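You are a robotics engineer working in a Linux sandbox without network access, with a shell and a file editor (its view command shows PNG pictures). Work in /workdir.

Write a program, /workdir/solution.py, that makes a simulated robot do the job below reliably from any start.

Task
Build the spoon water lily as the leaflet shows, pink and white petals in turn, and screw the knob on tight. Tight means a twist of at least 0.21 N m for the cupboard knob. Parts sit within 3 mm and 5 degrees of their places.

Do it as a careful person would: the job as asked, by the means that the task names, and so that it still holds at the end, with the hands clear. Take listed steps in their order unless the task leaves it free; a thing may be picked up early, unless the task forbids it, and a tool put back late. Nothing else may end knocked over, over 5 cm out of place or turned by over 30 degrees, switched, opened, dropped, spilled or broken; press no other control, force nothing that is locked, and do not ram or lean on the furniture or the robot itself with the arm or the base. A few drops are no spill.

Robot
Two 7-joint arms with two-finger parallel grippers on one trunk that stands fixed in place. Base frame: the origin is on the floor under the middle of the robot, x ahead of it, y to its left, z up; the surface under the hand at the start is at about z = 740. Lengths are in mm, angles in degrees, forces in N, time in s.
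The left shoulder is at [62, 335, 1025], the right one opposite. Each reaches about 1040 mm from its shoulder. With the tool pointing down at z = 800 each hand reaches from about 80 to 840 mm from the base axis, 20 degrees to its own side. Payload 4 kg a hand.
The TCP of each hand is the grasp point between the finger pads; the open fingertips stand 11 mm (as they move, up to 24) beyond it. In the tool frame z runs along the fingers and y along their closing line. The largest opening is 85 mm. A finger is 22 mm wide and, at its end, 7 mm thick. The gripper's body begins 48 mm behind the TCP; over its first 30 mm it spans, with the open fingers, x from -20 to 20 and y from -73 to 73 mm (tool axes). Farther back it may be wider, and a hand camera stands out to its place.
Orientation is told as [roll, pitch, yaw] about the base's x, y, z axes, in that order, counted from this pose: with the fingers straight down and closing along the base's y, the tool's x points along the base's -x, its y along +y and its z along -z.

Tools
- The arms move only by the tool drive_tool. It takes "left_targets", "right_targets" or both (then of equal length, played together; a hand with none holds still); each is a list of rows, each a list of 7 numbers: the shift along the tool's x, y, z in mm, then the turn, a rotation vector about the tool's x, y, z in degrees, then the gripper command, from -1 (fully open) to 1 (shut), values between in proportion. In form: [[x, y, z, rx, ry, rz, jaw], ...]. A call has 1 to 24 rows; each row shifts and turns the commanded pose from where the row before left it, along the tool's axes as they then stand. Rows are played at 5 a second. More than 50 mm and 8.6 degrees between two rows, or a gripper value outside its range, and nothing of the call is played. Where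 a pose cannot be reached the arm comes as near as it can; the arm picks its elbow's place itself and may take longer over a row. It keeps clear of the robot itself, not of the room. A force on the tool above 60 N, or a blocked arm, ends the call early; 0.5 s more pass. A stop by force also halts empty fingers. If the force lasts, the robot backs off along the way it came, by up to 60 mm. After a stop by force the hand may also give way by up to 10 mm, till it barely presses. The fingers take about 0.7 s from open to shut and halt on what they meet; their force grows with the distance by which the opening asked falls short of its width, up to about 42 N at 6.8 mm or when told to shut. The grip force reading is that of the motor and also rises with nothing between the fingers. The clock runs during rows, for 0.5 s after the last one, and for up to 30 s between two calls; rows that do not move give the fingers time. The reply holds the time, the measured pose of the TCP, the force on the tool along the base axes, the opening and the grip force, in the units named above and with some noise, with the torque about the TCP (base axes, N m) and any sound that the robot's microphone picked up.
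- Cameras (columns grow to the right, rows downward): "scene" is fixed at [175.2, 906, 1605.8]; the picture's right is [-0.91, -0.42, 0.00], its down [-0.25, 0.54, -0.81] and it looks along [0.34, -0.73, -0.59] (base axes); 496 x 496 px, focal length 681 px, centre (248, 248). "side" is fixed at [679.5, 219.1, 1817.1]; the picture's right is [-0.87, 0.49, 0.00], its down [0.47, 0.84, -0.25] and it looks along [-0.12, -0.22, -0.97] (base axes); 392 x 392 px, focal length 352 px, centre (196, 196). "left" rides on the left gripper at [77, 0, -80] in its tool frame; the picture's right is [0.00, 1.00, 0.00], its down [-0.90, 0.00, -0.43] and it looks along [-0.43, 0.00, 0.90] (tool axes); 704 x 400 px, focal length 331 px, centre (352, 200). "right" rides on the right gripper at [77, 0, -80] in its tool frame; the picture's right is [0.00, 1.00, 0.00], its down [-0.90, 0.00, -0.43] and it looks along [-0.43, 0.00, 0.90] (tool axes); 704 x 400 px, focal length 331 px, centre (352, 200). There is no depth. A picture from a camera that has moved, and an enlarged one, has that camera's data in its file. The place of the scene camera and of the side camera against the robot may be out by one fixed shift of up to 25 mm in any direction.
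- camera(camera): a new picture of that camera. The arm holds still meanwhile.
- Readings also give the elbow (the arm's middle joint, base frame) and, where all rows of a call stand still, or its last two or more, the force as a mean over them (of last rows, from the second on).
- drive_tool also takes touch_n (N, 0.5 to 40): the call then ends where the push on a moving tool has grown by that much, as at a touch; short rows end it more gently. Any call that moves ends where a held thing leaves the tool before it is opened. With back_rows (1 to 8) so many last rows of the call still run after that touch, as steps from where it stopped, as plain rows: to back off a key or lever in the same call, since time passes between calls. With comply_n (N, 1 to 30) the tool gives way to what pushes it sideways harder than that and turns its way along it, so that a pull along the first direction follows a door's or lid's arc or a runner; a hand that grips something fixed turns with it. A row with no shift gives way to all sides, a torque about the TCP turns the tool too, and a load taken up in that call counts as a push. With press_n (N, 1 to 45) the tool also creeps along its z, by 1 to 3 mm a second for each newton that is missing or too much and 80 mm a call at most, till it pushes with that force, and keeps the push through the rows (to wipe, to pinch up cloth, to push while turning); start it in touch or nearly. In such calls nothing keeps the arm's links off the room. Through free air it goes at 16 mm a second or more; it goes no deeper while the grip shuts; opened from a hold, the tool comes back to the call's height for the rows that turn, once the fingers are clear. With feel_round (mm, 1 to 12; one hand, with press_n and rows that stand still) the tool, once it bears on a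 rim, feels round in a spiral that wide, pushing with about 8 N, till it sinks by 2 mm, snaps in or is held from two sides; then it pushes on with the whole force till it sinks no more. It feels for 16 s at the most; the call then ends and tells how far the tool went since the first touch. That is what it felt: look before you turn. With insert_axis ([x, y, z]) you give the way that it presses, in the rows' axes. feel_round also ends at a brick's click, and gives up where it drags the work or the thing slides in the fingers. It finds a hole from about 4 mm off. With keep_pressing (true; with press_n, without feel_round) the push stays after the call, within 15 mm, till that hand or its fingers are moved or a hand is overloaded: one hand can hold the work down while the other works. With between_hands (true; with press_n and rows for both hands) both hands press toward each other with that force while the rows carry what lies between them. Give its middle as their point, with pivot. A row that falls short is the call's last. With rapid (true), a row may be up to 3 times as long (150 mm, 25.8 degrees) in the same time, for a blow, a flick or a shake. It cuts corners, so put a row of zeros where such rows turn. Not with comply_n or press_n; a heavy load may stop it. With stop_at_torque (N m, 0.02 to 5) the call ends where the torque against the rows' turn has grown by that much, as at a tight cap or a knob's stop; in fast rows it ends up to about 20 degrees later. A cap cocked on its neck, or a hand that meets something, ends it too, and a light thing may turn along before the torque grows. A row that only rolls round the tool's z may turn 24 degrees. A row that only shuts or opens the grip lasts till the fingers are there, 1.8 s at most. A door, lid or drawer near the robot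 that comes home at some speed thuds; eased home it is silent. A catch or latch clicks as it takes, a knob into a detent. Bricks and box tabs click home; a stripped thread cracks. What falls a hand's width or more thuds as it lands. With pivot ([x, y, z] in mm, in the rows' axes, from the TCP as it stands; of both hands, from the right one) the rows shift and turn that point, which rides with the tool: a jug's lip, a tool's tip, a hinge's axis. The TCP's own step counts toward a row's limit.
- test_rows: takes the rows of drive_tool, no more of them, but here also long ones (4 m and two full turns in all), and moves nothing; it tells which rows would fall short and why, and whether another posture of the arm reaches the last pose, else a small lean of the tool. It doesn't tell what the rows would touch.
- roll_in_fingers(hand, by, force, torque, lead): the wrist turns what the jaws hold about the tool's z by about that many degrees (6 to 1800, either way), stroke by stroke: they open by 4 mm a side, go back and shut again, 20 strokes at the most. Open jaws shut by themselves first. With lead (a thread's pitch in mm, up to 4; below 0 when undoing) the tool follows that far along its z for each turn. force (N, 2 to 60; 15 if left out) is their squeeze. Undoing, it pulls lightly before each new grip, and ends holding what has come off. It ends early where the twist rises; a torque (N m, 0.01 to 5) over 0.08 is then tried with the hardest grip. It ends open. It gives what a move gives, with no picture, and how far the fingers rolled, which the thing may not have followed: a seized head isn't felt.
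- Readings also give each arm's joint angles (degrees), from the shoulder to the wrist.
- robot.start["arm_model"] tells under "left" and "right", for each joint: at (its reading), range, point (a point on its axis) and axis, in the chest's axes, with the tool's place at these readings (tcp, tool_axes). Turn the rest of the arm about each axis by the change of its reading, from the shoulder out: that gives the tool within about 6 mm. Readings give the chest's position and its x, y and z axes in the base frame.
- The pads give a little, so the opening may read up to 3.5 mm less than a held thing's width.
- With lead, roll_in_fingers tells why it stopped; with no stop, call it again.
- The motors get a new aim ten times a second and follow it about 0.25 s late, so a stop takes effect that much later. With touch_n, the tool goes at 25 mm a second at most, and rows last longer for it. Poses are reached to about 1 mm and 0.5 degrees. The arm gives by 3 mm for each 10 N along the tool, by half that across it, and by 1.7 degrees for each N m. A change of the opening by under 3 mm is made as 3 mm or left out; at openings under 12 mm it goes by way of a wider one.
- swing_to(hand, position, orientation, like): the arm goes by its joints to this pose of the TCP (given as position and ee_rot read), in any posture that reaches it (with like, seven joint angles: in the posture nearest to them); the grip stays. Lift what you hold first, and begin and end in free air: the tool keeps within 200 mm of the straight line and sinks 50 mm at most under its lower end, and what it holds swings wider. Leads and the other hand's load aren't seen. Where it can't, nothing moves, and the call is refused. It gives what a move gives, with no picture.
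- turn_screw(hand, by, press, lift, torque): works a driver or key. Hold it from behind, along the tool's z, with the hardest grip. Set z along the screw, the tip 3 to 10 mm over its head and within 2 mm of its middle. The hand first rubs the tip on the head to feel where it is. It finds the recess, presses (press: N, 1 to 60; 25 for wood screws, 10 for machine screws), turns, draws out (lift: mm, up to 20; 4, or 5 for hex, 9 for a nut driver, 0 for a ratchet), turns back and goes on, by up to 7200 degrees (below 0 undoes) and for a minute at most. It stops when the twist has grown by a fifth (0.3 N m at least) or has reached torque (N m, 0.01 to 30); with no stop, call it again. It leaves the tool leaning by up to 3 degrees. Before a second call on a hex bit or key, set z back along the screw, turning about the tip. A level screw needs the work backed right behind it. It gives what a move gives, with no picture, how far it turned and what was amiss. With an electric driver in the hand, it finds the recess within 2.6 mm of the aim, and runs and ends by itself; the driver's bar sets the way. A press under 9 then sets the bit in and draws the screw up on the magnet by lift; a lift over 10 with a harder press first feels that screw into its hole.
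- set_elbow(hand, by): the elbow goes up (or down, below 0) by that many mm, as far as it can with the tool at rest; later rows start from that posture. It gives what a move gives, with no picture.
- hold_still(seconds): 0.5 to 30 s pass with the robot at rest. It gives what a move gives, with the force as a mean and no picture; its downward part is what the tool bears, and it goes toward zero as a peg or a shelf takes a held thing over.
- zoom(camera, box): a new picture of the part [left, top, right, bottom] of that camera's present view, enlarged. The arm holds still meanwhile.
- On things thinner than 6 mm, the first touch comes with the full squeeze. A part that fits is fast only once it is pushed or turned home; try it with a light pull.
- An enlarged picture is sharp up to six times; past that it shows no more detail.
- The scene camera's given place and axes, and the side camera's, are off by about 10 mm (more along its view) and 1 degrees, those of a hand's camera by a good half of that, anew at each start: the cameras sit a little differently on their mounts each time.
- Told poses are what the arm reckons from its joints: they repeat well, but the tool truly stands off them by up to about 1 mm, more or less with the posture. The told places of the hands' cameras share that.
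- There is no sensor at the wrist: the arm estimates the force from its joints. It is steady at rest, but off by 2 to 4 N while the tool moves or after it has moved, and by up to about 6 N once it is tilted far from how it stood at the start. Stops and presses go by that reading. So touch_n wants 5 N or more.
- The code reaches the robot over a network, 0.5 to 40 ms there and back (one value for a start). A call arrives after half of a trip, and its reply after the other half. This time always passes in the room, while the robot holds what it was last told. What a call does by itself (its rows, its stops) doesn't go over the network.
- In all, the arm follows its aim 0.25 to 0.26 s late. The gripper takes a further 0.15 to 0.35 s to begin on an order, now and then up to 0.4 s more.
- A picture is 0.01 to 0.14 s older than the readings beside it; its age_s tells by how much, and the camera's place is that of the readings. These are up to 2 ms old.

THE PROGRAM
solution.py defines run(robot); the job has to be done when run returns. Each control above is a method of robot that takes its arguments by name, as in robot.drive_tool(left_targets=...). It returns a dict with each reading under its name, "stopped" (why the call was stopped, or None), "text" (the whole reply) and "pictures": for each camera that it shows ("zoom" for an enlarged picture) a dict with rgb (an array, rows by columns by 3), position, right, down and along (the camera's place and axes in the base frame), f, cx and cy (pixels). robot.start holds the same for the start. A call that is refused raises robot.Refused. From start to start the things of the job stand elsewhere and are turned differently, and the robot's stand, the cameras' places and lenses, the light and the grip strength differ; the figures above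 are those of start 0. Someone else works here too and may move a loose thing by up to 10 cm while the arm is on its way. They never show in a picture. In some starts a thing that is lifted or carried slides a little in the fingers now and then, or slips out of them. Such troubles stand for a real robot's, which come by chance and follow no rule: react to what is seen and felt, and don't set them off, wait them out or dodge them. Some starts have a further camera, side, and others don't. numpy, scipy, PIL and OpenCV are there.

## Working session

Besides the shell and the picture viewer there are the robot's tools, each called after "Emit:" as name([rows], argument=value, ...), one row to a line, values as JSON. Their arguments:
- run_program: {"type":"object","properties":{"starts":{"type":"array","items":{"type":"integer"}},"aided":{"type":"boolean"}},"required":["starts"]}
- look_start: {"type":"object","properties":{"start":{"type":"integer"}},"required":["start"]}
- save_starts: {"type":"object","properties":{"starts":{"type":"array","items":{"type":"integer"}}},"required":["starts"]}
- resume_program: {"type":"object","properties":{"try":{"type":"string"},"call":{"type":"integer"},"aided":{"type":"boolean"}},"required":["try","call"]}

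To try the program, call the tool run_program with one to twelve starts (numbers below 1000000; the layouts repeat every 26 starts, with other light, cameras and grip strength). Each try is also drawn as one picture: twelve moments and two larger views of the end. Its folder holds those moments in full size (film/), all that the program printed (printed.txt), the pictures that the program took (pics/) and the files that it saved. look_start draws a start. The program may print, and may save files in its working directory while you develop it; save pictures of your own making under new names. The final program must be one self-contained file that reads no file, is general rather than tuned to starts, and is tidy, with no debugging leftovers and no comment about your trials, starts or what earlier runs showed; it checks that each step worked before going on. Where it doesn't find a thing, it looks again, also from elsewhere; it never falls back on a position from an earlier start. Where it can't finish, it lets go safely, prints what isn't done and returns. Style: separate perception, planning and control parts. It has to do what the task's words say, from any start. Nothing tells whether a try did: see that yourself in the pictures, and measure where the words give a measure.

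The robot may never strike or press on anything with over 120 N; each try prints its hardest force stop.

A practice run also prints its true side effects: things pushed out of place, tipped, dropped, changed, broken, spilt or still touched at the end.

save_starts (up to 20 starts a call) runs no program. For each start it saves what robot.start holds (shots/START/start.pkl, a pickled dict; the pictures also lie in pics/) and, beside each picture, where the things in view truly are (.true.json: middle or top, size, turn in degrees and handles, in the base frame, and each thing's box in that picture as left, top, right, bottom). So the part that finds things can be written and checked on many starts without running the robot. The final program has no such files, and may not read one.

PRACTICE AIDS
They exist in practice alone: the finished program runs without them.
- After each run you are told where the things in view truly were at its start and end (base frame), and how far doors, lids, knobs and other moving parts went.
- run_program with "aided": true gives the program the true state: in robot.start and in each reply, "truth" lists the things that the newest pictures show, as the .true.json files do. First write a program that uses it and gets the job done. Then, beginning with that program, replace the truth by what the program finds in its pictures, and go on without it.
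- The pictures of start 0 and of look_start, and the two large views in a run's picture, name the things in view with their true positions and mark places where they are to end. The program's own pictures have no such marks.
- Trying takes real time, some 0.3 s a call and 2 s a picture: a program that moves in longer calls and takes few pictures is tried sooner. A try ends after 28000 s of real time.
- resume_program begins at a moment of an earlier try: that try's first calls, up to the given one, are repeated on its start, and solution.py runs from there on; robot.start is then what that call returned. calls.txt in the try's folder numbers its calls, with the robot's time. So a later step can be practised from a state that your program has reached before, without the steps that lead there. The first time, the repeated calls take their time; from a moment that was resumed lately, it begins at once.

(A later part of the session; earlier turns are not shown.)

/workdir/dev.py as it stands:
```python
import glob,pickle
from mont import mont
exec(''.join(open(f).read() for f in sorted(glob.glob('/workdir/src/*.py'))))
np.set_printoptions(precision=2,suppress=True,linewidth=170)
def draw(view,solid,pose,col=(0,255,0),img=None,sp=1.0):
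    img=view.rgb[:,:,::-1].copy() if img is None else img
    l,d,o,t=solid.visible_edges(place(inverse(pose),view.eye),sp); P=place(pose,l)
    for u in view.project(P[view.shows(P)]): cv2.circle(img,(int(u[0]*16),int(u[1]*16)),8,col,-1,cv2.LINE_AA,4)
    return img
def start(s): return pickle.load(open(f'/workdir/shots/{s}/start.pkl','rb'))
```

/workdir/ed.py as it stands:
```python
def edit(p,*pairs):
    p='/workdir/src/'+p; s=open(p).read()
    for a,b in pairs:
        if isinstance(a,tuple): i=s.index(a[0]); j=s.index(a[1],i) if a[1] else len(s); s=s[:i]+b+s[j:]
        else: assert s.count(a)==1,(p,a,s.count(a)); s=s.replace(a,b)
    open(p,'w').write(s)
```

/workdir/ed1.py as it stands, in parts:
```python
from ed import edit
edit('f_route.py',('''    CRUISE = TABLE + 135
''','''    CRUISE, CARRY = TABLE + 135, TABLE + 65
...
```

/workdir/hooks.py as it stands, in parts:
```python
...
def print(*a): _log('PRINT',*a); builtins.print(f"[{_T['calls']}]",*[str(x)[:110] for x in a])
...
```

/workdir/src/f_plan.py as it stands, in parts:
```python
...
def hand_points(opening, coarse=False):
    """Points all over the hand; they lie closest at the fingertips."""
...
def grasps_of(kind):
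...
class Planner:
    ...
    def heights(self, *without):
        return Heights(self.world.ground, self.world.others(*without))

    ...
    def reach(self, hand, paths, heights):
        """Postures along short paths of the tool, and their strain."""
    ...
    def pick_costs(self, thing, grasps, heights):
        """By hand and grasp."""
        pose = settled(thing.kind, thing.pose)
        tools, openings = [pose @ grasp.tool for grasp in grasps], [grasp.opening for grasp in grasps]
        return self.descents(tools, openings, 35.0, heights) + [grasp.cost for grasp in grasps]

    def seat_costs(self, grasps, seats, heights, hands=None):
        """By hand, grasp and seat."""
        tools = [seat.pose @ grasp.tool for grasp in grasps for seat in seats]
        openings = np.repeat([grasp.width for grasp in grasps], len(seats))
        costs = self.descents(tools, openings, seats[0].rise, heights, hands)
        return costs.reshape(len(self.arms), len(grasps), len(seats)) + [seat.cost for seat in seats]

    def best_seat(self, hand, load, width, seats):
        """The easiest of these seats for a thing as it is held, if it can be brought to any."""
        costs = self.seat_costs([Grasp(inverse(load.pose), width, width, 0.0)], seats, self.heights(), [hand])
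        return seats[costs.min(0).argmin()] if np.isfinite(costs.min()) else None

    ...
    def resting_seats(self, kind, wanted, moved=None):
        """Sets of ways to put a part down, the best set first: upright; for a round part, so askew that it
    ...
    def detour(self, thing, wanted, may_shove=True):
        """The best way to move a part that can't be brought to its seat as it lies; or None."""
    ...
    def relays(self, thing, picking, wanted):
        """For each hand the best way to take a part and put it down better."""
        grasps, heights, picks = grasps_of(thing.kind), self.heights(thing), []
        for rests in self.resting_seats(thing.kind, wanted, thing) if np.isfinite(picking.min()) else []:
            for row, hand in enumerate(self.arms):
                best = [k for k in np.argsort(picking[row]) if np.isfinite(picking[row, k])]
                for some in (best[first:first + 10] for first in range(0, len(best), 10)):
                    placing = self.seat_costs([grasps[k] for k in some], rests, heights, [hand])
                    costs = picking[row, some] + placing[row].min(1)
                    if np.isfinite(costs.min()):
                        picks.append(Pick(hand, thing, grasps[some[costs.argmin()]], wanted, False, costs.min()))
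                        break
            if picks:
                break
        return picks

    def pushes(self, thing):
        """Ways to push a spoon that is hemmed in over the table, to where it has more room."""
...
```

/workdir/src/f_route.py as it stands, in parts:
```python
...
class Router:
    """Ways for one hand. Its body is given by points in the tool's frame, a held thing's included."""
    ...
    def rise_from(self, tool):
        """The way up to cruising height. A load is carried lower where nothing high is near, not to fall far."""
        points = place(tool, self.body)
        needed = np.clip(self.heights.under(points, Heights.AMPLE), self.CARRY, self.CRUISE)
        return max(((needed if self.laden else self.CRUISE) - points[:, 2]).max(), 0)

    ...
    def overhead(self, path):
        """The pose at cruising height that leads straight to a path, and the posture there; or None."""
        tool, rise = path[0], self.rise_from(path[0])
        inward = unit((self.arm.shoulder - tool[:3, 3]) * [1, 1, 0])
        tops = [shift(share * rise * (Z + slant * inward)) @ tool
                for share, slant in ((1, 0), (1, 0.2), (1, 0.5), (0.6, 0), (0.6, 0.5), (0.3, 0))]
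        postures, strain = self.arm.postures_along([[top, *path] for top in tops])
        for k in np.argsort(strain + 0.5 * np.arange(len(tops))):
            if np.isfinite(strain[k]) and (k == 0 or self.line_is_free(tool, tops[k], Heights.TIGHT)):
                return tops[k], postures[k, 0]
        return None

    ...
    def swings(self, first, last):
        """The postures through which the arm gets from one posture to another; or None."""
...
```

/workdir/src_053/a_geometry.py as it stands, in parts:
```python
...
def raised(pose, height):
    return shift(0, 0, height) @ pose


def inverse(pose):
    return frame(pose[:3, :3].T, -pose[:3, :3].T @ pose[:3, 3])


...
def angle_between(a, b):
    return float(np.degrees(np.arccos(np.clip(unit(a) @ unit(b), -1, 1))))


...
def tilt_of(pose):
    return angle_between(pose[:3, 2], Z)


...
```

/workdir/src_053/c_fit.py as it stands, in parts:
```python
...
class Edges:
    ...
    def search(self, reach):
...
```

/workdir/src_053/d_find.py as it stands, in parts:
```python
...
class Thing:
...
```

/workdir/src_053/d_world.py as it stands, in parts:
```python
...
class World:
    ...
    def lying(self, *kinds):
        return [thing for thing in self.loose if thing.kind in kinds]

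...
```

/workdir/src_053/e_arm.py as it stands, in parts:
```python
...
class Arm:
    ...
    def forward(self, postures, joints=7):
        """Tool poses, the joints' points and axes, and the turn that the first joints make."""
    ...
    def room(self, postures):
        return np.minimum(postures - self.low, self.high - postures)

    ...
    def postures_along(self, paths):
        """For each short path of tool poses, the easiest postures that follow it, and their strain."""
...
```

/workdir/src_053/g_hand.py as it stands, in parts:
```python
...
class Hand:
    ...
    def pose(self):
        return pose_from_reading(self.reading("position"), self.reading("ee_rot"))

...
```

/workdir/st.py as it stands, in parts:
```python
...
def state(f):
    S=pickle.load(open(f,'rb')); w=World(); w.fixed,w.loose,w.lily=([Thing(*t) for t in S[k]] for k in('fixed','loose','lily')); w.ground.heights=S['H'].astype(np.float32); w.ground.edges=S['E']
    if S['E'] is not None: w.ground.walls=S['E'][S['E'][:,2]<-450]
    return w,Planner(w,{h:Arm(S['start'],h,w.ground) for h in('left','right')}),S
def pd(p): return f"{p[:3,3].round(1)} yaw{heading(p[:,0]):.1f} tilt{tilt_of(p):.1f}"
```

```bash
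cd /workdir && cat runs/054*/log.txt | cut -c1-420 | head -50; cat y2.out; cat src/e_arm.py
```

```text
[1537 2135s] TAKE right knob [399.8  -1.2 740. ] yaw-0.4 tilt0.0 pitch-0 roll-0 w31 lean0 direct slot None cost 0.0
[1545 2147s]    close_in FAIL score 0.60 n147 [404.1  -8.8 745.1] yaw126.9 tilt43.9
[1545 2147s] PRINT Trying again: the knob lies otherwise than it seemed.
[1545 2147s]    at right [ 44.  39.  -0. 100.   1.  42. 135.] [400.  -1. 808.] open 42.8
[1546 2150s] TAKE left knob [399.3  -0.9 768.2] yaw-179.0 tilt180.0 pitch180 roll63 w31 lean63 CLEAR slot None cost 10.1
[1550 2162s] PRINT Trying again: the arm finds no way there.
[1550 2162s]    at left [ -6.  -2.   6. 126.   0.  56.  11.] [300. 380. 960.] open 42.8
[1551 2164s] TAKE right knob [399.3  -0.9 768.2] yaw-179.0 tilt180.0 pitch117 roll-0 w31 lean63 CLEAR slot None cost 10.3
[1553 2174s]    REFUSED swing_to it found no way there; nothing moved from [ 74.1  41.8  32.1 128.8  70.8  33.8 143.1] [ 460.1 -224.1  859.6] {'position': array([380.05,  -1.21, 826.71]), 'orientation': array([  -0.  ,   63.  , -178.97]), 'like': array([117.29,  65.08,  50.  , 130.1 , 103.14,  19.53, 166.39])} other [(array([ -5.7,  -2.4,   5.8, 126.4,   0.5,  55.8,  11.3]), array([299.9, 379.7, 959.5]))]
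[1554 2176s]    REFUSED swing_to it found no way there; nothing moved from [ 93.5  52.3  37.5 129.6  88.5  29.8 153.3] [ 442.5 -105.7  840.4] {'position': array([380.05,  -1.21, 826.71]), 'orientation': array([  -0.  ,   63.  , -178.97]), 'like': array([117.29,  65.08,  50.  , 130.1 , 103.14,  19.53, 166.39])} other [(array([ -5.7,  -2.4,   5.8, 126.4,   0.5,  55.8,  11.3]), array([299.8, 379.7, 959.5]))]
[1554 2176s]    REFUSED swing_to it found no way there; nothing moved from [ 93.5  52.3  37.5 129.6  88.5  29.8 153.3] [ 442.5 -105.7  840.4] {'position': array([415.92, -50.62, 831.02]), 'orientation': array([-26.87,  56.85, 140.8 ]), 'like': array([105.39,  58.69,  43.75, 129.85,  95.82,  24.67, 159.85])} other [(array([ -5.7,  -2.4,   5.8, 126.4,   0.5,  55.8,  11.3]), array([299.8, 379.7, 959.5]))]
[1554 2176s]    REFUSED swing_to it found no way there; nothing moved from [ 93.5  52.3  37.5 129.6  88.5  29.8 153.3] [ 442.5 -105.7  840.4] {'position': array([430.46, -77.55, 835.05]), 'orientation': array([-35.39,  51.85, 125.1 ]), 'like': array([ 99.45,  55.49,  40.62, 129.72,  92.16,  27.23, 156.57])} other [(array([ -5.7,  -2.4,   5.8, 126.4,   0.5,  55.8,  11.3]), array([299.8, 379.7, 959.5]))]
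[1554 2176s] PRINT Trying again: swing_to was refused: it found no way there; nothing moved.
[1554 2176s]    at right [ 94.  52.  38. 130.  88.  30. 153.] [ 442. -106.  840.] open 42.8
[1555 2177s] TAKE left knob [399.3  -0.9 768.2] yaw-179.0 tilt180.0 pitch117 roll-0 w31 lean63 CLEAR slot None cost 10.4
[1559 2191s] PRINT Trying again: the arm finds no way there.
[1559 2191s]    at left [ -6.  -2.   6. 126.   0.  56.  11.] [300. 380. 960.] open 42.8
[1560 2192s] TAKE left knob [399.3  -0.9 768.2] yaw-179.0 tilt180.0 pitch180 roll63 w31 lean63 CLEAR slot None cost 11.1
[1560 2192s] PRINT Trying again: the arm finds no way there.
[1560 2192s]    at left [ -6.  -2.   6. 126.   0.  56.  11.] [300. 380. 960.] open 42.8
[1561 2199s] TAKE right knob [399.3  -0.9 768.2] yaw-179.0 tilt180.0 pitch117 roll-0 w31 lean63 CLEAR slot None cost 11.3
[1563 2209s]    REFUSED swing_to it found no way there; nothing moved from [ 74.7  41.7  32.7 128.7  70.4  34.  143. ] [ 461.4 -223.   863.3] {'position': array([380.05,  -1.21, 826.71]), 'orientation': array([  -0.  ,   63.  , -178.97]), 'like': array([117.29,  65.08,  50.  , 130.1 , 103.14,  19.53, 166.39])} other [(array([ -5.7,  -2.4,   5.8, 126.4,   0.5,  55.8,  11.3]), array([299.8, 379.7, 959.5]))]
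[1564 2210s]    REFUSED swing_to it found no way there; nothing moved from [ 93.7  52.2  37.7 129.2  87.1  29.9 154.9] [ 443.1 -104.6  842.8] {'position': array([380.05,  -1.21, 826.71]), 'orientation': array([  -0.  ,   63.  , -178.97]), 'like': array([117.29,  65.08,  50.  , 130.1 , 103.14,  19.53, 166.39])} other [(array([ -5.7,  -2.4,   5.8, 126.4,   0.6,  55.8,  11.3]), array([299.8, 379.7, 959.4]))]
[1564 2210s]    REFUSED swing_to it found no way there; nothing moved from [ 93.7  52.2  37.7 129.2  87.1  29.9 154.9] [ 443.1 -104.6  842.8] {'position': array([416.24, -49.6 , 832.14]), 'orientation': array([-26.93,  56.99, 140.75]), 'like': array([105.49,  58.64,  43.85, 129.65,  95.12,  24.72, 160.65])} other [(array([ -5.7,  -2.4,   5.8, 126.4,   0.6,  55.8,  11.3]), array([299.8, 379.7, 959.4]))]
[1564 2210s]    REFUSED swing_to it found no way there; nothing moved from [ 93.7  52.2  37.7 129.2  87.1  29.9 154.9] [ 443.1 -104.6  842.8] {'position': array([430.9 , -76.4 , 836.58]), 'orientation': array([-35.44,  52.04, 125.  ]), 'like': array([ 99.6 ,  55.42,  40.78, 129.42,  91.11,  27.31, 157.77])} other [(array([ -5.7,  -2.4,   5.8, 126.4,   0.6,  55.8,  11.3]), array([299.8, 379.7, 959.4]))]
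[1564 2210s] PRINT Trying again: swing_to was refused: it found no way there; nothing moved.
[1564 2210s]    at right [ 94.  52.  38. 129.  87.  30. 155.] [ 443. -105.  843.] open 42.8
[1565 2212s] TAKE left knob [399.3  -0.9 768.2] yaw-179.0 tilt180.0 pitch117 roll-0 w31 lean63 CLEAR slot None cost 11.4
[1569 2225s] PRINT Trying again: the arm finds no way there.
[1569 2225s]    at left [ -6.  -2.   6. 126.   1.  56.  11.] [300. 380. 960.] open 42.8
[1570 2226s] TAKE left knob [399.3  -0.9 768.2] yaw-179.0 tilt180.0 pitch180 roll63 w31 lean63 CLEAR slot None cost 12.1
[1570 2226s] PRINT Trying again: the arm finds no way there.
[1570 2226s]    at left [ -6.  -2.   6. 126.   0.  56.  11.] [300. 380. 960.] open 42.8
[1571 2233s] TAKE right knob [399.3  -0.9 768.2] yaw-179.0 tilt180.0 pitch117 roll-0 w31 lean63 CLEAR slot None cost 12.3
[1573 2242s]    REFUSED swing_to it found no way there; nothing moved from [ 74.6  41.7  32.4 128.6  70.4  34.2 143.5] [ 461.4 -223.   863.5] {'position': array([380.05,  -1.21, 826.71]), 'orientation': array([  -0.  ,   63.  , -178.97]), 'like': array([117.29,  65.08,  50.  , 130.1 , 103.14,  19.53, 166.39])} other [(array([ -5.7,  -2.4,   5.8, 126.4,   0.5,  55.8,  11.3]), array([299.8, 379.7, 959.5]))]
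[1574 2244s]    REFUSED swing_to it found no way there; nothing moved from [ 93.6  52.   37.7 129.2  87.5  29.9 154.8] [ 443.1 -103.7  842.7] {'position': array([380.05,  -1.21, 826.71]), 'orientation': array([  -0.  ,   63.  , -178.97]), 'like': array([117.29,  65.08,  50.  , 130.1 , 103.14,  19.53, 166.39])} other [(array([ -5.7,  -2.4,   5.8, 126.4,   0.5,  55.8,  11.3]), array([299.8, 379.7, 959.5]))]
[1574 2244s]    REFUSED swing_to it found no way there; nothing moved from [ 93.6  52.   37.7 129.2  87.5  29.9 154.8] [ 443.1 -103.7  842.7] {'position': array([416.44, -49.14, 832.42]), 'orientation': array([-26.92,  56.94, 140.85]), 'like': array([105.44,  58.54,  43.85, 129.65,  95.32,  24.72, 160.6 ])} other [(array([ -5.7,  -2.4,   5.8, 126.4,   0.5,  55.8,  11.3]), array([299.8, 379.7, 959.5]))]
[1574 2244s]    REFUSED swing_to it found no way there; nothing moved from [ 93.6  52.   37.7 129.2  87.5  29.9 154.8] [ 443.1 -103.7  842.7] {'position': array([431.33, -75.68, 837.09]), 'orientation': array([-35.44,  51.97, 125.14]), 'like': array([ 99.52,  55.27,  40.78, 129.42,  91.41,  27.31, 157.7 ])} other [(array([ -5.7,  -2.4,   5.8, 126.4,   0.5,  55.8,  11.3]), array([299.8, 379.7, 959.5]))]
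[1574 2244s] PRINT Trying again: swing_to was refused: it found no way there; nothing moved.
[1574 2244s]    at right [ 94.  52.  38. 129.  88.  30. 155.] [ 443. -104.  843.] open 42.8
[1575 2246s] TAKE left knob [399.3  -0.9 768.2] yaw-179.0 tilt180.0 pitch117 roll-0 w31 lean63 CLEAR slot None cost 12.4
[1579 2258s] PRINT Trying again: the arm finds no way there.
[1579 2258s]    at left [ -6.  -2.   6. 126.   0.  56.  11.] [300. 380. 960.] open 42.8
[1580 2260s] TAKE left knob [399.3  -0.9 768.2] yaw-179.0 tilt180.0 pitch180 roll63 w31 lean63 CLEAR slot None cost 13.1
[1580 2260s] PRINT Trying again: the arm finds no way there.
[1580 2260s]    at left [ -6.  -2.   6. 126.   0.  56.  11.] [300. 380. 960.] open 42.8
[1581 2266s] TAKE right knob [399.3  -0.9 768.2] yaw-179.0 tilt180.0 pitch117 roll-0 w31 lean63 CLEAR slot None cost 13.3
[1583 2276s]    REFUSED swing_to it found no way there; nothing moved from [ 75.4  41.7  33.1 128.6  70.3  34.3 143.2] [ 461.9 -221.4  866.1] {'position': array([380.05,  -1.21, 826.71]), 'orientation': array([  -0.  ,   63.  , -178.97]), 'like': array([117.29,  65.08,  50.  , 130.1 , 103.14,  19.53, 166.39])} other [(array([ -5.7,  -2.4,   5.8, 126.4,   0.5,  55.8,  11.3]), array([299.8, 379.7, 959.5]))]
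[1583 2276s]    REFUSED swing_to it found no way there; nothing moved from [ 75.4  41.7  33.1 128.6  70.3  34.3 143.2] [ 461.9 -221.4  866.1] {'position': array([ 443.48, -103.02,  844.95]), 'orientation': array([-42.05,  46.32, 111.14]), 'like': array([ 96.34,  53.39,  41.55, 129.35,  86.72,  26.92, 154.8 ])} other [(array([ -5.7,  -2.4,   5.8, 126.4,   0.5,  55.8,  11.3]), array([299.8, 379.7, 959.5]))]
[1584 2278s]    REFUSED swing_to it found no way there; nothing moved from [ 83.4  46.5  33.7 129.   80.1  33.3 147.9] [ 459.3 -161.9  855.2] {'position': array([ 443.48, -103.02,  844.95]), 'orientation': array([-42.05,  46.32, 111.14]), 'like': array([ 96.34,  53.39,  41.55, 129.35,  86.72,  26.92, 154.8 ])} other [(array([ -5.7,  -2.4,   5.8, 126.4,   0.5,  55.8,  11.3]), array([299.8, 379.7, 959.5]))]
0 missing [] leaflet 1 med 2.2 minscore 0.74 [] [] 65s
3 missing [] leaflet 1 med 2.0 minscore 0.73 [] [] 58s
5 missing [] leaflet 1 med 1.7 minscore 0.76 [] [] 57s
8 missing [] leaflet 1 med 1.5 minscore 0.75 [] [] 58s
11 missing [] leaflet 1 med 2.2 minscore 0.77 [(6, 0, 'teaspoon')] [] 62s
14 missing [] leaflet 1 med 2.0 minscore 0.72 [(37, -6, 'white spoon')] [] 54s
17 missing [] leaflet 1 med 1.6 minscore 0.77 [] [] 61s
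20 missing [] leaflet 1 med 1.4 minscore 0.69 [] [] 63s
23 missing [] leaflet 1 med 1.8 minscore 0.75 [] [] 53s
25 missing [] leaflet 1 med 2.0 minscore 0.73 [] [] 57s


# ======================================================================================
# Planning: the arms' postures
# ======================================================================================

class Arm:
    """The kinematics of one arm, for many postures at once."""

    ELBOW_TWISTS = (0.0, -15.0, 15.0, -30.0, 30.0, -50.0, 50.0)
    MARGINS = np.array([8.0, 8.0, 8.0, 5.0, 8.0, 4.0, 5.0])
    LEAST_BENDS = {1: -30.0, 3: 20.0, 5: 12.0}     # of the shoulder, the elbow and the wrist

    def __init__(self, start, hand, ground):
        self.ground, model = ground, start["arm_model"][hand]
        chest = frame(np.array(start["chest axes"]).T, start["chest position"])
        self.points, self.axes = place(chest, model["point"]), unit(np.array(model["axis"]) @ chest[:3, :3].T)
        self.tool = chest @ frame(np.array(model["tool_axes"]).T, model["tcp"])
        tool, points, axes, _ = self.forward(-np.array([model["at"]]))
        self.tool, self.points, self.axes = tool[0], points[0], axes[0]
        self.low, self.high = np.array(model["range"]).T + [self.MARGINS, -self.MARGINS]
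        self.low[list(self.LEAST_BENDS)] = list(self.LEAST_BENDS.values())
        self.shoulder = self.points[1]
        self.wrist = place(inverse(self.tool), self.points[5])
        self.links = np.linalg.norm(self.points[[3, 5]] - self.points[[1, 3]], axis=1)

    def forward(self, postures, joints=7):
        """Tool poses, the joints' points and axes, and the turn that the first joints make."""
        moved = np.tile(np.eye(4), (len(postures), 1, 1))
        points, axes = [], []
        for point, axis, angles in list(zip(self.points, self.axes, np.radians(postures).T))[:joints]:
            points.append(moved[:, :3, :3] @ point + moved[:, :3, 3])
            axes.append(moved[:, :3, :3] @ axis)
            cross = np.cross(np.eye(3), axis)
            angles = angles[:, None, None]
            moved[:, :3, :3] = moved[:, :3, :3] @ (np.eye(3) + np.sin(angles) * cross
                                                   + (1 - np.cos(angles)) * cross @ cross)
            moved[:, :3, 3] = points[-1] - moved[:, :3, :3] @ point
        return moved @ self.tool, np.stack(points, 1), np.stack(axes, 1), moved

    def solve(self, poses, twists):
        """Elbow-up postures for the poses with the third joint given; NaN where there is none."""
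        wrists = poses[:, :3, :3] @ self.wrist + poses[:, :3, 3]
        reach = wrists - self.shoulder
        upper, fore = self.links
        bend = np.arccos(np.clip(((reach ** 2).sum(1) - upper ** 2 - fore ** 2) / (2 * upper * fore), -1, 0.98))
        lean = (np.arctan2(np.hypot(reach[:, 0], reach[:, 1]), reach[:, 2])
                - np.arctan2(fore * np.sin(bend), upper + fore * np.cos(bend)))
        signs = np.sign(self.axes[:, 2])
        postures = np.zeros((len(poses), 7))
        postures[:, [0, 1, 3]] = np.degrees([signs[0] * np.arctan2(reach[:, 1], reach[:, 0]), lean, bend]).T
        postures[:, 2] = twists
        for _ in range(7):
            _, points, axes, moved = self.forward(postures, 4)
            wrist = moved[:, :3, :3] @ self.points[5] + moved[:, :3, 3]
            slopes = np.cross(axes, wrist[:, None] - points)[:, [0, 1, 3]]
            steps = np.linalg.solve(slopes @ slopes.transpose(0, 2, 1) + 25 * np.eye(3),
                                    slopes @ (wrists - wrist)[..., None])[..., 0]
            postures[:, [0, 1, 3]] += np.degrees(np.clip(steps, -0.4, 0.4))
        rest = moved[:, :3, :3].transpose(0, 2, 1) @ poses[:, :3, :3] @ self.tool[:3, :3].T
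        postures[:, 4] = signs[4] * np.degrees(np.arctan2(rest[:, 1, 2], rest[:, 0, 2]))
        postures[:, 5] = np.degrees(np.arccos(np.clip(rest[:, 2, 2], -1, 1)))
        postures[:, 6] = signs[6] * np.degrees(np.arctan2(rest[:, 2, 1], -rest[:, 2, 0]))
        good = (np.linalg.norm(wrists - wrist, axis=1) < 1) & (self.room(postures) > 0).all(1)
        return np.where(good[:, None], postures, np.nan)

    def room(self, postures):
        return np.minimum(postures - self.low, self.high - postures)

    def wall_room(self, postures):
        """How far the forearm's axis is from what may hang on the walls."""
        joints = self.forward(postures, 6)[1]
        return self.ground.room_by_walls(np.linspace(joints[:, 3], joints[:, 5], 4)).min(0)

    def strain(self, postures):
        """It grows toward the joints' limits, with the elbow's twist and near the walls."""
        strain = (np.maximum(1 - self.room(postures) / 15, 0) ** 2).sum(1) + np.abs(postures[:, 2]) / 50
        valid = np.isfinite(strain)
        strain[valid] += (np.maximum(110 - self.wall_room(postures[valid]), 0) / 18) ** 2
        return strain

    def postures_along(self, paths):
        """For each short path of tool poses, the easiest postures that follow it, and their strain."""
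        paths = np.array(paths)
        count, length, twists = len(paths), paths.shape[1], len(self.ELBOW_TWISTS)
        found = self.solve(np.repeat(paths, twists, axis=0).reshape(-1, 4, 4),
                           np.tile(np.repeat(self.ELBOW_TWISTS, length), count)).reshape(count, twists, length, 7)
        strain = self.strain(found.reshape(-1, 7)).reshape(found.shape[:3]).max(2)
        jumps = np.abs(np.diff(found, axis=2)).max((2, 3), initial=0)
        strain = np.where(jumps < 60, np.nan_to_num(strain, nan=np.inf), np.inf)
        best = strain.argmin(1)
        return found[np.arange(count), best], strain[np.arange(count), best]
```

```bash
cd /workdir && cat st.py; ls runs/054*/state*| head -3; cat > d8.py <<'E'
from st import *
import glob,re
w,P,S=state('runs/054_start155/state_1550.pkl')
th=w.lying('knob')[0]; G=grasps_of('knob'); c=P.pick_costs(th,G,P.heights(th))
for row,h in enumerate(P.arms):
    arm=P.arms[h]
    for k in np.argsort(c[row])[:14]:
        if not np.isfinite(c[row,k]): break
        T=th.pose@G[k].tool; r=Router(arm,hand_points(43,True),P.heights(),False)
        top=r.overhead([raised(T,35),T])
        q=arm.postures_along([[T]])[0][0,0]; J=arm.forward(q[None])[1][0]
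        print(h,'%.1f'%c[row,k],'z',T[:3,2].round(2),'lean %.0f'%angle_between(T[:3,2],-Z),q.round(),'wrist',J[5].round(),'top',top and top[0][:3,3].round(), top and r.swings(np.array([-6,-2,6,126,0,56,11.]) if h=='left' else np.array([44,39,0,100,1,42,135.]),top[1]) is not None)
print()
for f in sorted(glob.glob('runs/05[1-4]*/log.txt')):
    for l in open(f):
        if 'REFUSED swing_to' in l:
            like=np.array(re.search(r"'like': array\(\[([^\]]+)\]",l)[1].split(','),float); fr=np.array(re.search(r"from \[([^\]]+)\]",l)[1].split(),float)
            pos=np.array(re.search(r"'position': array\(\[([^\]]+)\]",l)[1].split(','),float)
            for h,arm in P.arms.items():
                T,J,_,_=arm.forward(np.array([fr,like]))
                if np.linalg.norm(T[1,:3,3]-pos)<25: print(f[5:17],l[:12],h,l[30:70],'from wrist',J[0,5].round(),'elbow',J[0,3].round(),'to',J[1,5].round(),J[1,3].round(),'tcp',pos.round())
E
python d8.py
```

```text
from dev import *
def state(f):
    S=pickle.load(open(f,'rb')); w=World(); w.fixed,w.loose,w.lily=([Thing(*t) for t in S[k]] for k in('fixed','loose','lily')); w.ground.heights=S['H'].astype(np.float32); w.ground.edges=S['E']
    if S['E'] is not None: w.ground.walls=S['E'][S['E'][:,2]<-450]
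    return w,Planner(w,{h:Arm(S['start'],h,w.ground) for h in('left','right')}),S
def pd(p): return f"{p[:3,3].round(1)} yaw{heading(p[:,0]):.1f} tilt{tilt_of(p):.1f}"
runs/054_start155/state_1537.pkl
runs/054_start155/state_1545.pkl
runs/054_start155/state_1546.pkl
left 3.9 z [-0.52 -0.53 -0.67] lean 48 [ 17.  60.   0.  88. -46.  67. 149.] wrist [568. 174. 972.] top [408.   9. 898.] True
left 3.9 z [ 0.73  0.01 -0.68] lean 47 [ 73.  51.   0. 125. 102.  46.   6.] wrist [160.  -5. 976.] top [386.  -1. 898.] True
left 3.9 z [ 0.01 -0.73 -0.68] lean 47 [  15.   51.    0.  125. -103.   46.   -5.] wrist [395. 238. 976.] top [399.  12. 898.] True
left 4.0 z [-0.47 -0.49 -0.73] lean 43 [ 19.  57.   0.  90. -44.  63. 146.] wrist [555. 160. 992.] top [408.   8. 899.] True
left 4.0 z [ 0.67  0.01 -0.74] lean 42 [ 70.  48.   0. 124. 100.  40.  12.] wrist [181.  -5. 996.] top [388.  -1. 899.] True
left 4.0 z [ 0.01 -0.67 -0.74] lean 42 [  18.   48.    0.  125. -101.   40.  -11.] wrist [395. 218. 996.] top [399.  11. 899.] True
left 4.0 z [-0.46 -0.48 -0.74] lean 42 [ 19.  56.   0.  91. -44.  62. -34.] wrist [551. 157. 996.] top [408.   8. 899.] True
left 4.0 z [ 0.43  0.44 -0.79] lean 38 [  67.   54.    0.   92.   41.   59. -143.] wrist [ 259. -146. 1010.] top [392.  -9. 899.] True
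left 4.0 z [-0.43 -0.44 -0.79] lean 38 [ 21.  54.   0.  92. -42.  58. 143.] wrist [ 540.  144. 1010.] top [407.   7. 899.] True
left 4.1 z [ 0.6   0.01 -0.8 ] lean 37 [ 67.  45.   0. 123.  96.  34.  20.] wrist [ 203.   -5. 1014.] top [389.  -1. 899.] True
left 4.1 z [ 0.42  0.43 -0.8 ] lean 37 [67. 54.  0. 92. 41. 58. 38.] wrist [ 263. -143. 1014.] top [392.  -9. 899.] True
left 4.1 z [ 0.01 -0.6  -0.8 ] lean 37 [ 22.  45.   0. 123. -97.  34. -19.] wrist [ 396.  196. 1014.] top [399.  10. 899.] True
left 4.1 z [-0.42 -0.43 -0.8 ] lean 37 [ 22.  53.   0.  93. -41.  57. -37.] wrist [ 536.  141. 1014.] top [407.   7. 899.] True
left 4.1 z [-0.43  0.42 -0.8 ] lean 37 [44. 70.  0. 49. -0. 98. -0.] wrist [ 541. -137. 1014.] top [407.  -8. 899.] True
right 3.9 z [-0.01  0.73 -0.68] lean 47 [ 14.  51.   0. 124. -99.  46.  -7.] wrist [ 403. -240.  976.] top [400. -14. 898.] True
right 4.0 z [ 0.73  0.01 -0.68] lean 47 [ 73.  51.   0. 127. 106.  46.   3.] wrist [160.  -5. 976.] top [386.  -1. 898.] True
right 4.0 z [ 0.49 -0.47 -0.73] lean 43 [  70.   56.    0.   92.   45.   62. -147.] wrist [239. 154. 992.] top [391.   7. 899.] True
right 4.0 z [-0.01  0.67 -0.74] lean 42 [ 18.  48.   0. 123. -97.  40. -13.] wrist [ 403. -220.  996.] top [400. -13. 899.] True
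right 4.0 z [-0.48  0.46 -0.74] lean 42 [ 19.  57.   0.  89. -42.  63. -34.] wrist [ 557. -153.  996.] top [408.  -9. 899.] True
right 4.0 z [ 0.48 -0.46 -0.74] lean 42 [69. 56.  0. 92. 45. 61. 34.] wrist [242. 151. 996.] top [391.   7. 899.] True
right 4.0 z [ 0.67  0.01 -0.74] lean 42 [ 70.  48.   0. 126. 104.  40.  10.] wrist [180.  -5. 996.] top [388.  -1. 899.] True
right 4.0 z [-0.44  0.43 -0.79] lean 38 [ 21.  54.   0.  91. -40.  60. 143.] wrist [ 544. -141. 1011.] top [407.  -8. 899.] True
right 4.0 z [ 0.44 -0.43 -0.79] lean 38 [  67.   53.    0.   94.   43.   57. -143.] wrist [ 254.  139. 1010.] top [392.   7. 899.] True
right 4.1 z [-0.43  0.42 -0.8 ] lean 37 [ 22.  54.   0.  92. -40.  59. -37.] wrist [ 541. -138. 1014.] top [407.  -8. 899.] True
right 4.1 z [-0.01  0.6  -0.8 ] lean 37 [ 21.  45.   0. 122. -93.  34. -21.] wrist [ 403. -198. 1014.] top [400. -11. 899.] True
right 4.1 z [ 0.6   0.01 -0.8 ] lean 37 [ 66.  45.   0. 124. 100.  34.  18.] wrist [ 202.   -4. 1014.] top [389.  -1. 899.] True
right 4.1 z [ 0.43 -0.42 -0.8 ] lean 37 [67. 53.  0. 94. 43. 56. 38.] wrist [ 258.  136. 1014.] top [392.   7. 899.] True
right 4.1 z [-0.42 -0.43 -0.8 ] lean 37 [45. 70.  0. 49.  1. 98.  1.] wrist [ 536.  141. 1014.] top [407.   7. 899.] True

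051_start141 [626 876s]   left  it found no way there; nothing moved fr from wrist [ 345.  177. 1189.] elbow [ 175.  293. 1428.] to [ 432.  169. 1216.] [ 215.  283. 1413.] tcp [620. 217. 975.]
051_start146 [944 1297s]  left o it found no way there; nothing moved f from wrist [ 731.  384. 1242.] elbow [ 417.  363. 1245.] to [ 587.  -50. 1252.] [ 336.  138. 1277.] tcp [478.  10. 965.]
051_start146 [944 1297s]  right o it found no way there; nothing moved f from wrist [ 731. -384. 1242.] elbow [ 417. -363. 1245.] to [ 587.   50. 1252.] [ 336. -138. 1277.] tcp [478.  10. 965.]
051_start150 [1102 1566s] right to it found no way there; nothing moved  from wrist [ 621. -414. 1256.] elbow [ 324. -367. 1350.] to [ 590.    4. 1291.] [ 327. -169. 1306.] tcp [641.  41. 988.]
051_start151 [615 875s]   right  it found no way there; nothing moved fr from wrist [ 468.  112. 1253.] elbow [ 258. -111. 1324.] to [ 586.   31. 1295.] [ 330. -152. 1294.] tcp [591.  31. 985.]
053_start152 [830 1156s]  right o it found no way there; nothing moved f from wrist [ 680. -396. 1335.] elbow [ 368. -363. 1309.] to [ 572. -172. 1321.] [ 278. -266. 1379.] tcp [ 739. -165. 1061.]
053_start161 [1266 1700s] right to it found no way there; nothing moved  from wrist [ 724. -327. 1301.] elbow [ 414. -333. 1252.] to [ 618.  -62. 1296.] [ 337. -203. 1315.] tcp [672. -53. 992.]
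053_start162 [228 363s]   right  it found no way there; nothing moved fr from wrist [ 538.   75. 1296.] elbow [ 302. -133. 1307.] to [ 553.   80. 1296.] [ 315. -126. 1289.] tcp [625.  80. 995.]
053_start162 [758 1057s]  right o it found no way there; nothing moved f from wrist [ 570.   12. 1301.] elbow [ 313. -168. 1319.] to [ 592.    6. 1301.] [ 329. -167. 1304.] tcp [ 626.   77. 1002.]
053_start162 [965 1317s]  left o it found no way there; nothing moved f from wrist [ 327.  176. 1183.] elbow [ 139.  237. 1427.] to [ 415.  141. 1198.] [ 194.  219. 1408.] tcp [ 655.  130. 1002.]
053_start162 [967 1322s]  left o it found no way there; nothing moved f from wrist [ 414.  142. 1198.] elbow [ 193.  218. 1408.] to [ 502.  128. 1211.] [ 255.  222. 1382.] tcp [678. 221. 974.]
053_start167 [360 530s]   left  it found no way there; nothing moved fr from wrist [ 693.  235. 1295.] elbow [ 382.  287. 1292.] to [ 588.  -68. 1262.] [ 341.  126. 1262.] tcp [ 515. -177.  982.]
054_start155 [1553 2174s] left to it found no way there; nothing moved  from wrist [ 271.   69. 1049.] elbow [ 144.   60. 1336.] to [104.   7. 968.] [-109.  -14. 1198.] tcp [380.  -1. 827.]
054_start155 [1553 2174s] right to it found no way there; nothing moved  from wrist [ 271.  -69. 1048.] elbow [ 144.  -60. 1336.] to [104.  -7. 967.] [-109.   14. 1197.] tcp [380.  -1. 827.]
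054_start155 [1554 2176s] left to it found no way there; nothing moved  from wrist [ 191.   25. 1001.] elbow [  46.   -5. 1279.] to [104.   7. 968.] [-109.  -14. 1198.] tcp [380.  -1. 827.]
054_start155 [1554 2176s] right to it found no way there; nothing moved  from wrist [ 191.  -25. 1001.] elbow [  46.    5. 1279.] to [104.  -7. 967.] [-109.   14. 1197.] tcp [380.  -1. 827.]
054_start155 [1554 2176s] right to it found no way there; nothing moved  from wrist [ 191.  -25. 1001.] elbow [  46.    5. 1279.] to [148. -13. 982.] [ -29.   21. 1239.] tcp [416. -51. 831.]
054_start155 [1554 2176s] right to it found no way there; nothing moved  from wrist [ 191.  -25. 1001.] elbow [  46.    5. 1279.] to [170. -18. 991.] [  10.   15. 1259.] tcp [430. -78. 835.]
054_start155 [1563 2209s] left to it found no way there; nothing moved  from wrist [ 270.   68. 1050.] elbow [ 141.   59. 1337.] to [104.   7. 968.] [-109.  -14. 1198.] tcp [380.  -1. 827.]
054_start155 [1563 2209s] right to it found no way there; nothing moved  from wrist [ 270.  -68. 1050.] elbow [ 141.  -59. 1336.] to [104.  -7. 967.] [-109.   14. 1197.] tcp [380.  -1. 827.]
054_start155 [1564 2210s] left to it found no way there; nothing moved  from wrist [ 191.   23. 1002.] elbow [  45.   -5. 1279.] to [104.   7. 968.] [-109.  -14. 1198.] tcp [380.  -1. 827.]
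054_start155 [1564 2210s] right to it found no way there; nothing moved  from wrist [ 191.  -23. 1002.] elbow [  45.    5. 1279.] to [104.  -7. 967.] [-109.   14. 1197.] tcp [380.  -1. 827.]
054_start155 [1564 2210s] right to it found no way there; nothing moved  from wrist [ 191.  -23. 1002.] elbow [  45.    5. 1279.] to [148. -12. 982.] [ -30.   20. 1240.] tcp [416. -50. 832.]
054_start155 [1564 2210s] right to it found no way there; nothing moved  from wrist [ 191.  -23. 1002.] elbow [  45.    5. 1279.] to [170. -16. 992.] [   9.   15. 1260.] tcp [431. -76. 837.]
054_start155 [1573 2242s] left to it found no way there; nothing moved  from wrist [ 270.   67. 1050.] elbow [ 141.   59. 1337.] to [104.   7. 968.] [-109.  -14. 1198.] tcp [380.  -1. 827.]
054_start155 [1573 2242s] right to it found no way there; nothing moved  from wrist [ 270.  -67. 1050.] elbow [ 141.  -59. 1336.] to [104.  -7. 967.] [-109.   14. 1197.] tcp [380.  -1. 827.]
054_start155 [1574 2244s] left to it found no way there; nothing moved  from wrist [ 192.   23. 1003.] elbow [  46.   -4. 1281.] to [104.   7. 968.] [-109.  -14. 1198.] tcp [380.  -1. 827.]
054_start155 [1574 2244s] right to it found no way there; nothing moved  from wrist [ 192.  -23. 1003.] elbow [  46.    4. 1280.] to [104.  -7. 967.] [-109.   14. 1197.] tcp [380.  -1. 827.]
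054_start155 [1574 2244s] right to it found no way there; nothing moved  from wrist [ 192.  -23. 1003.] elbow [  46.    4. 1280.] to [149. -12. 983.] [ -29.   20. 1240.] tcp [416. -49. 832.]
054_start155 [1574 2244s] right to it found no way there; nothing moved  from wrist [ 192.  -23. 1003.] elbow [  46.    4. 1280.] to [170. -16. 992.] [   9.   15. 1261.] tcp [431. -76. 837.]
054_start155 [1583 2276s] left to it found no way there; nothing moved  from wrist [ 269.   66. 1051.] elbow [ 137.   58. 1336.] to [104.   7. 968.] [-109.  -14. 1198.] tcp [380.  -1. 827.]
054_start155 [1583 2276s] right to it found no way there; nothing moved  from wrist [ 269.  -66. 1051.] elbow [ 137.  -58. 1336.] to [104.  -7. 967.] [-109.   14. 1197.] tcp [380.  -1. 827.]
054_start155 [1583 2276s] right to it found no way there; nothing moved  from wrist [ 269.  -66. 1051.] elbow [ 137.  -58. 1336.] to [ 190.  -23. 1004.] [  29.    9. 1272.] tcp [ 443. -103.  845.]
054_start155 [1584 2278s] right to it found no way there; nothing moved  from wrist [ 231.  -41. 1025.] elbow [ 102.  -25. 1312.] to [ 190.  -23. 1004.] [  29.    9. 1272.] tcp [ 443. -103.  845.]
054_start155 [1585 2279s] right to it found no way there; nothing moved  from wrist [ 211.  -30. 1013.] elbow [  80.  -11. 1298.] to [ 190.  -23. 1004.] [  29.    9. 1272.] tcp [ 443. -103.  845.]
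```

```bash
cd /workdir && python - <<'E'
from ed import edit
edit('e_arm.py',("""        good = (np.linalg.norm(wrists - wrist, axis=1) < 1) & (self.room(postures) > 0).all(1)
""","""        good = ((np.linalg.norm(wrists - wrist, axis=1) < 1) & (self.room(postures) > 0).all(1)
                & (np.hypot(wrists[:, 0], np.maximum(reach[:, 2], 0)) > self.OFF_CHEST))
"""),("""of the shoulder, the elbow and the wrist
""","""of the shoulder, the elbow and the wrist
    OFF_CHEST = 205.0                              # the wrist's least distance from the middle of the chest
"""))
E
python build.py hooks.py; grep -n "topples" src/*.py | head; cat > d8.py <<'E'
from st import *
w,P,S=state('runs/054_start155/state_1550.pkl')
th=w.lying('knob')[0]; G=grasps_of('knob'); c=P.pick_costs(th,G,P.heights(th))
for rests in P.resting_seats('knob',[],th):
    print('set',len(rests),sorted({round(tilt_of(s.pose)) for s in rests}))
    for row,h in enumerate(P.arms):
        best=[k for k in np.argsort(c[row]) if np.isfinite(c[row,k])]
        pl=P.seat_costs([G[k] for k in best[::3]],rests[::3],P.heights(th),[h])[row]; tot=pl.min(1)+c[row,best[::3]]
        for i in np.argsort(tot)[:3]:
            if not np.isfinite(tot[i]): break
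            k=best[::3][i]; arm=P.arms[h]; T=th.pose@G[k].tool; r=Router(arm,hand_points(43,True),P.heights(),False)
            top=r.overhead([raised(T,35),T]); q=arm.postures_along([[T]])[0][0,0]
            print(h,'%.1f %.1f'%(c[row,k],tot[i]),'z',T[:3,2].round(2),'lean %.0f'%angle_between(T[:3,2],-Z),q.round(),'tilt',tilt_of(rests[::3][pl[i].argmin()].pose),'top',top and top[0][:3,3].round(), top and r.swings(np.array([-6,-2,6,126,0,56,11.]) if h=='left' else np.array([44,39,0,100,1,42,135.]),top[1]) is not None)
t=time.time(); p=P.detour(th,[]); T=th.pose@p.grasp.tool; print(p.hand,p.cost,T[:3,2],time.time()-t)
arm=P.arms[p.hand]; r=Router(arm,hand_points(43,True),P.heights(),False); print(r.overhead([raised(T,35),T]), arm.postures_along([[raised(T,35),T]]), r.rise_from(raised(T,35)))
E
time python d8.py
```

```text
src/d_find.py:18:    topples: tuple = ()         # the pitches at which it may lie after a fall
src/d_find.py:35:                       topples=(180, 152, 90), edgewise=(88, 36)),
src/d_find.py:37:                       topples=(180, 125, 90), edgewise=(64, 36)),
src/d_find.py:39:                  topples=(180, 90), edgewise=(58, 22)),
src/d_find.py:40:    "knob": Looks(1, (0, 0.8, 0.6), (32, 32), (0.1, 1.5), (0.1, 3.0), (0, 15, 30), topples=(180, 90, 59)),
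src/d_find.py:221:    pitches = LOOKS[thing.kind].topples
src/f_plan.py:521:            for pitch in LOOKS[kind].topples:
set 32 [0]
set 1312 [0, 20, 45, 56, 61, 66]
set 256 [180]
set 256 [90]
left 3.9 5.3 z [-0.52 -0.53 -0.67] lean 48 [ 17.  60.   0.  88. -46.  67. 149.] tilt 89.99999999999999 top [408.   9. 898.] True
left 4.0 5.5 z [-0.46 -0.48 -0.74] lean 42 [ 19.  56.   0.  91. -44.  62. -34.] tilt 89.99999999999999 top [408.   8. 899.] True
left 4.1 5.6 z [ 0.42  0.43 -0.8 ] lean 37 [67. 54.  0. 92. 41. 58. 38.] tilt 89.99999999999999 top [392.  -9. 899.] True
right 4.1 5.6 z [-0.43  0.42 -0.8 ] lean 37 [ 22.  54.   0.  92. -40.  59. -37.] tilt 89.99999999999999 top [407.  -8. 899.] True
right 4.1 5.9 z [ 0.53  0.01 -0.85] lean 32 [ 63.  43.   0. 122.  93.  28.  29.] tilt 89.99999999999999 top [390.  -1. 900.] True
right 4.4 6.0 z [-0.44  0.43 -0.79] lean 38 [ 21.  54.   0.  91. -40.  60. 143.] tilt 89.99999999999999 top [409. -10. 899.] True
set 256 [59]Traceback (most recent call last):
  File "/workdir/d8.py", line 14, in <module>
    t=time.time(); p=P.detour(th,[]); T=th.pose@p.grasp.tool; print(p.hand,p.cost,T[:3,2],time.time()-t)
      ^^^^
NameError: name 'time' is not defined. Did you forget to import 'time'?

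real	0m19.281s
user	0m18.976s
sys	0m0.732s
```

```bash
cd /workdir && cat > d8.py <<'E'
from st import *
import time
w,P,S=state('runs/054_start155/state_1550.pkl')
th=w.lying('knob')[0]; G=grasps_of('knob'); c=P.pick_costs(th,G,P.heights(th))
for i in range(4):
    t=time.time(); ps=P.relays(th,c,[])
    for p in ps:
        T=th.pose@p.grasp.tool; print(p.hand,p.cost,T[:3,2],time.time()-t)
        arm=P.arms[p.hand]; r=Router(arm,hand_points(43,True),P.heights(),False); top=r.overhead([raised(T,35),T]); print(top and top[1], arm.postures_along([[raised(T,35),T]]), r.rise_from(raised(T,35)))
        print(top and r.swings(np.array([-6,-2,6,126,0,56,11.]) if p.hand=='left' else np.array([44,39,0,100,1,42,135.]),top[1]))
        held=Thing('knob',inverse(p.grasp.tool))
        for rests in P.resting_seats('knob',[],th):
            s=P.best_seat(p.hand,held,31,rests)
            if s: print('  seat',pd(s.pose),s.cost); break
    break
E
time python d8.py; sed -n 12,60p src/d_find.py
```

```text
left 10.108094381922674 [ 0.02 -0.89 -0.45] 3.1697022914886475
None (array([[[ -29.21,   74.66,  -50.  ,  124.75,  -96.84,   14.86, -165.51],
        [ -30.16,   81.6 ,  -50.  ,  122.83, -101.44,   12.06, -155.61]]]), array([2.15])) 97.41982759193866
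None
  seat [412.1  62.1 749.2] yaw135.0 tilt66.0 3.2999999999999994
    outline: tuple              # length and breadth
    red: tuple                  # its tones against the table's: least and most
    yellow: tuple
    turns: tuple = (0,)         # the turns against its outline that are worth a try
    rests: tuple = ((0, 0),)    # pitch, and height over the table
    hues: tuple = (-180, 180)   # the angle from red toward yellow
    topples: tuple = ()         # the pitches at which it may lie after a fall
    edgewise: tuple = ()        # its outline if it stands on its rim

    def suits(self, tones):
        _, red, yellow = tones
        return all(least < value < most for value, (least, most) in (
            (red, self.red), (yellow, self.yellow), (heading([red, yellow]), self.hues)))


FOUND, SURE = 0.5, 0.77         # the least score of a fit that counts as a find, and as beyond doubt
SPOON_WAYS = (0, -20, 20, 180, 160, 200), ((25, 0), (5, 15), (193.5, 0))
LOOKS = {
    "stand": Looks(1, (-0.5, 0, -1), (119, 119), (-0.35, 0.1), (-0.7, -0.08)),
    "long rack": Looks(1, (-0.2, 0, -1), (80, 230), (-0.3, 0.1), (-0.6, -0.05), (0, -4, 4)),
    "short rack": Looks(1, (-0.2, 0, -1), (80, 146), (-0.3, 0.1), (-0.6, -0.05), (0, -4, 4)),
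    "tin": Looks(1, (0, -1, 0), (112, 112), (-2.0, -0.25), (-0.6, 0.4), (0, 6, 12)),
    "large hub": Looks(1, (0, 2.5, 1.5), (76, 76), (0.03, 0.45), (-0.1, 0.5), (0, 11, 22, 34),
                       topples=(180, 152, 90), edgewise=(88, 36)),
    "small hub": Looks(1, (0, 2.5, 1.5), (56, 56), (0.03, 0.45), (-0.1, 0.5), (0, 15, 30, 45),
                       topples=(180, 125, 90), edgewise=(64, 36)),
    "disc": Looks(1, (0, 0, 1), (52, 52), (-0.2, 0.25), (0.05, 3.0), hues=(69, 135),
                  topples=(180, 90), edgewise=(58, 22)),
    "knob": Looks(1, (0, 0.8, 0.6), (32, 32), (0.1, 1.5), (0.1, 3.0), (0, 15, 30), topples=(180, 90, 59)),
    "pink spoon": Looks(4, (0, 1.3, -0.7), (55, 38), (0.12, 1.0), (-0.6, -0.05), *SPOON_WAYS),
    "white spoon": Looks(4, (0.5, 0, -1.6), (55, 38), (-0.25, 0.06), (-0.6, -0.05), *SPOON_WAYS),
    "teaspoon": Looks(6, (0, 0.4, -0.8), (41, 28), (0.0, 0.9), (-1.8, -0.35), *SPOON_WAYS),
}


@dataclass(eq=False)
class Thing:
    kind: str
    pose: np.ndarray
    score: float = 0.0
    evidence: float = 0.0       # the score's excess, weighted by how much edge it rests on

    @property
    def solid(self):
        return SHAPES[self.kind]

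    @property
    def points(self):
        return place(self.pose, self.solid.points)
real	0m5.074s
user	0m5.155s
sys	0m0.112s
```

```bash
cd /workdir && python - <<'E'
from ed import edit
edit('f_plan.py',("""                        break
            if picks:
                break
        return picks
""","""                        break
            if any(pick.cost < picking.min() + self.DETOUR for pick in picks):
                break
        return picks
"""))
edit('f_route.py',("(0.6, 0.5), (0.3, 0))]","(0.6, 0.5), (0.3, 0), (0, 0))]"))
E
python build.py hooks.py; time python d8.py;  python build.py hooks.py runs/053_start155/state_1537.pkl
```

```text
left 10.108094381922674 [ 0.02 -0.89 -0.45] 120.56245160102844
[ -29.21   74.66  -50.    124.75  -96.84   14.86 -165.51] (array([[[ -29.21,   74.66,  -50.  ,  124.75,  -96.84,   14.86, -165.51],
        [ -30.16,   81.6 ,  -50.  ,  122.83, -101.44,   12.06, -155.61]]]), array([2.15])) 97.41982759193866
[array([-13.74,  23.55, -12.67, 125.58, -32.28,  42.29, -47.84]), array([ -21.47,   49.1 ,  -31.33,  125.17,  -64.56,   28.58, -106.67]), array([ -29.21,   74.66,  -50.  ,  124.75,  -96.84,   14.86, -165.51])]
  seat [412.1  62.1 749.2] yaw135.0 tilt66.0 3.2999999999999994
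left 5.311000083298625 [-0.52 -0.53 -0.67] 121.36619520187378
[ 16.95  45.67   0.    87.11 -42.58  78.07 138.07] (array([[[ 16.95,  55.75,   0.  ,  88.44, -44.85,  69.81, 146.27],
        [ 16.95,  59.7 ,   0.  ,  87.9 , -45.8 ,  67.42, 148.87]]]), array([0.])) 98.6025294372887
[array([  5.47,  21.84,   3.  , 106.55, -21.29,  67.04,  74.54]), array([ 16.95,  45.67,   0.  ,  87.11, -42.58,  78.07, 138.07])]
  seat [429.7  79.7 755.5] yaw-45.0 tilt90.0 1.2603082049146184
right 5.330934277384423 [-0.01  0.73 -0.68] 123.02047348022461
[ 14.48  30.06   0.   122.68 -77.24  46.82 -37.64] (array([[[ 14.48,  45.36,   0.  , 124.49, -93.81,  45.46, -13.91],
        [ 14.48,  51.07,   0.  , 123.91, -98.8 ,  46.02,  -6.77]]]), array([0.])) 98.53223250904296
[array([ 29.24,  34.53,   0.  , 111.34, -38.12,  44.41,  48.68]), array([ 14.48,  30.06,   0.  , 122.68, -77.24,  46.82, -37.64])]
  seat [ 469.7 -158.7  755.5] yaw45.0 tilt90.0 1.2603082049146186
real	2m5.970s
user	2m17.014s
sys	0m0.152s
```

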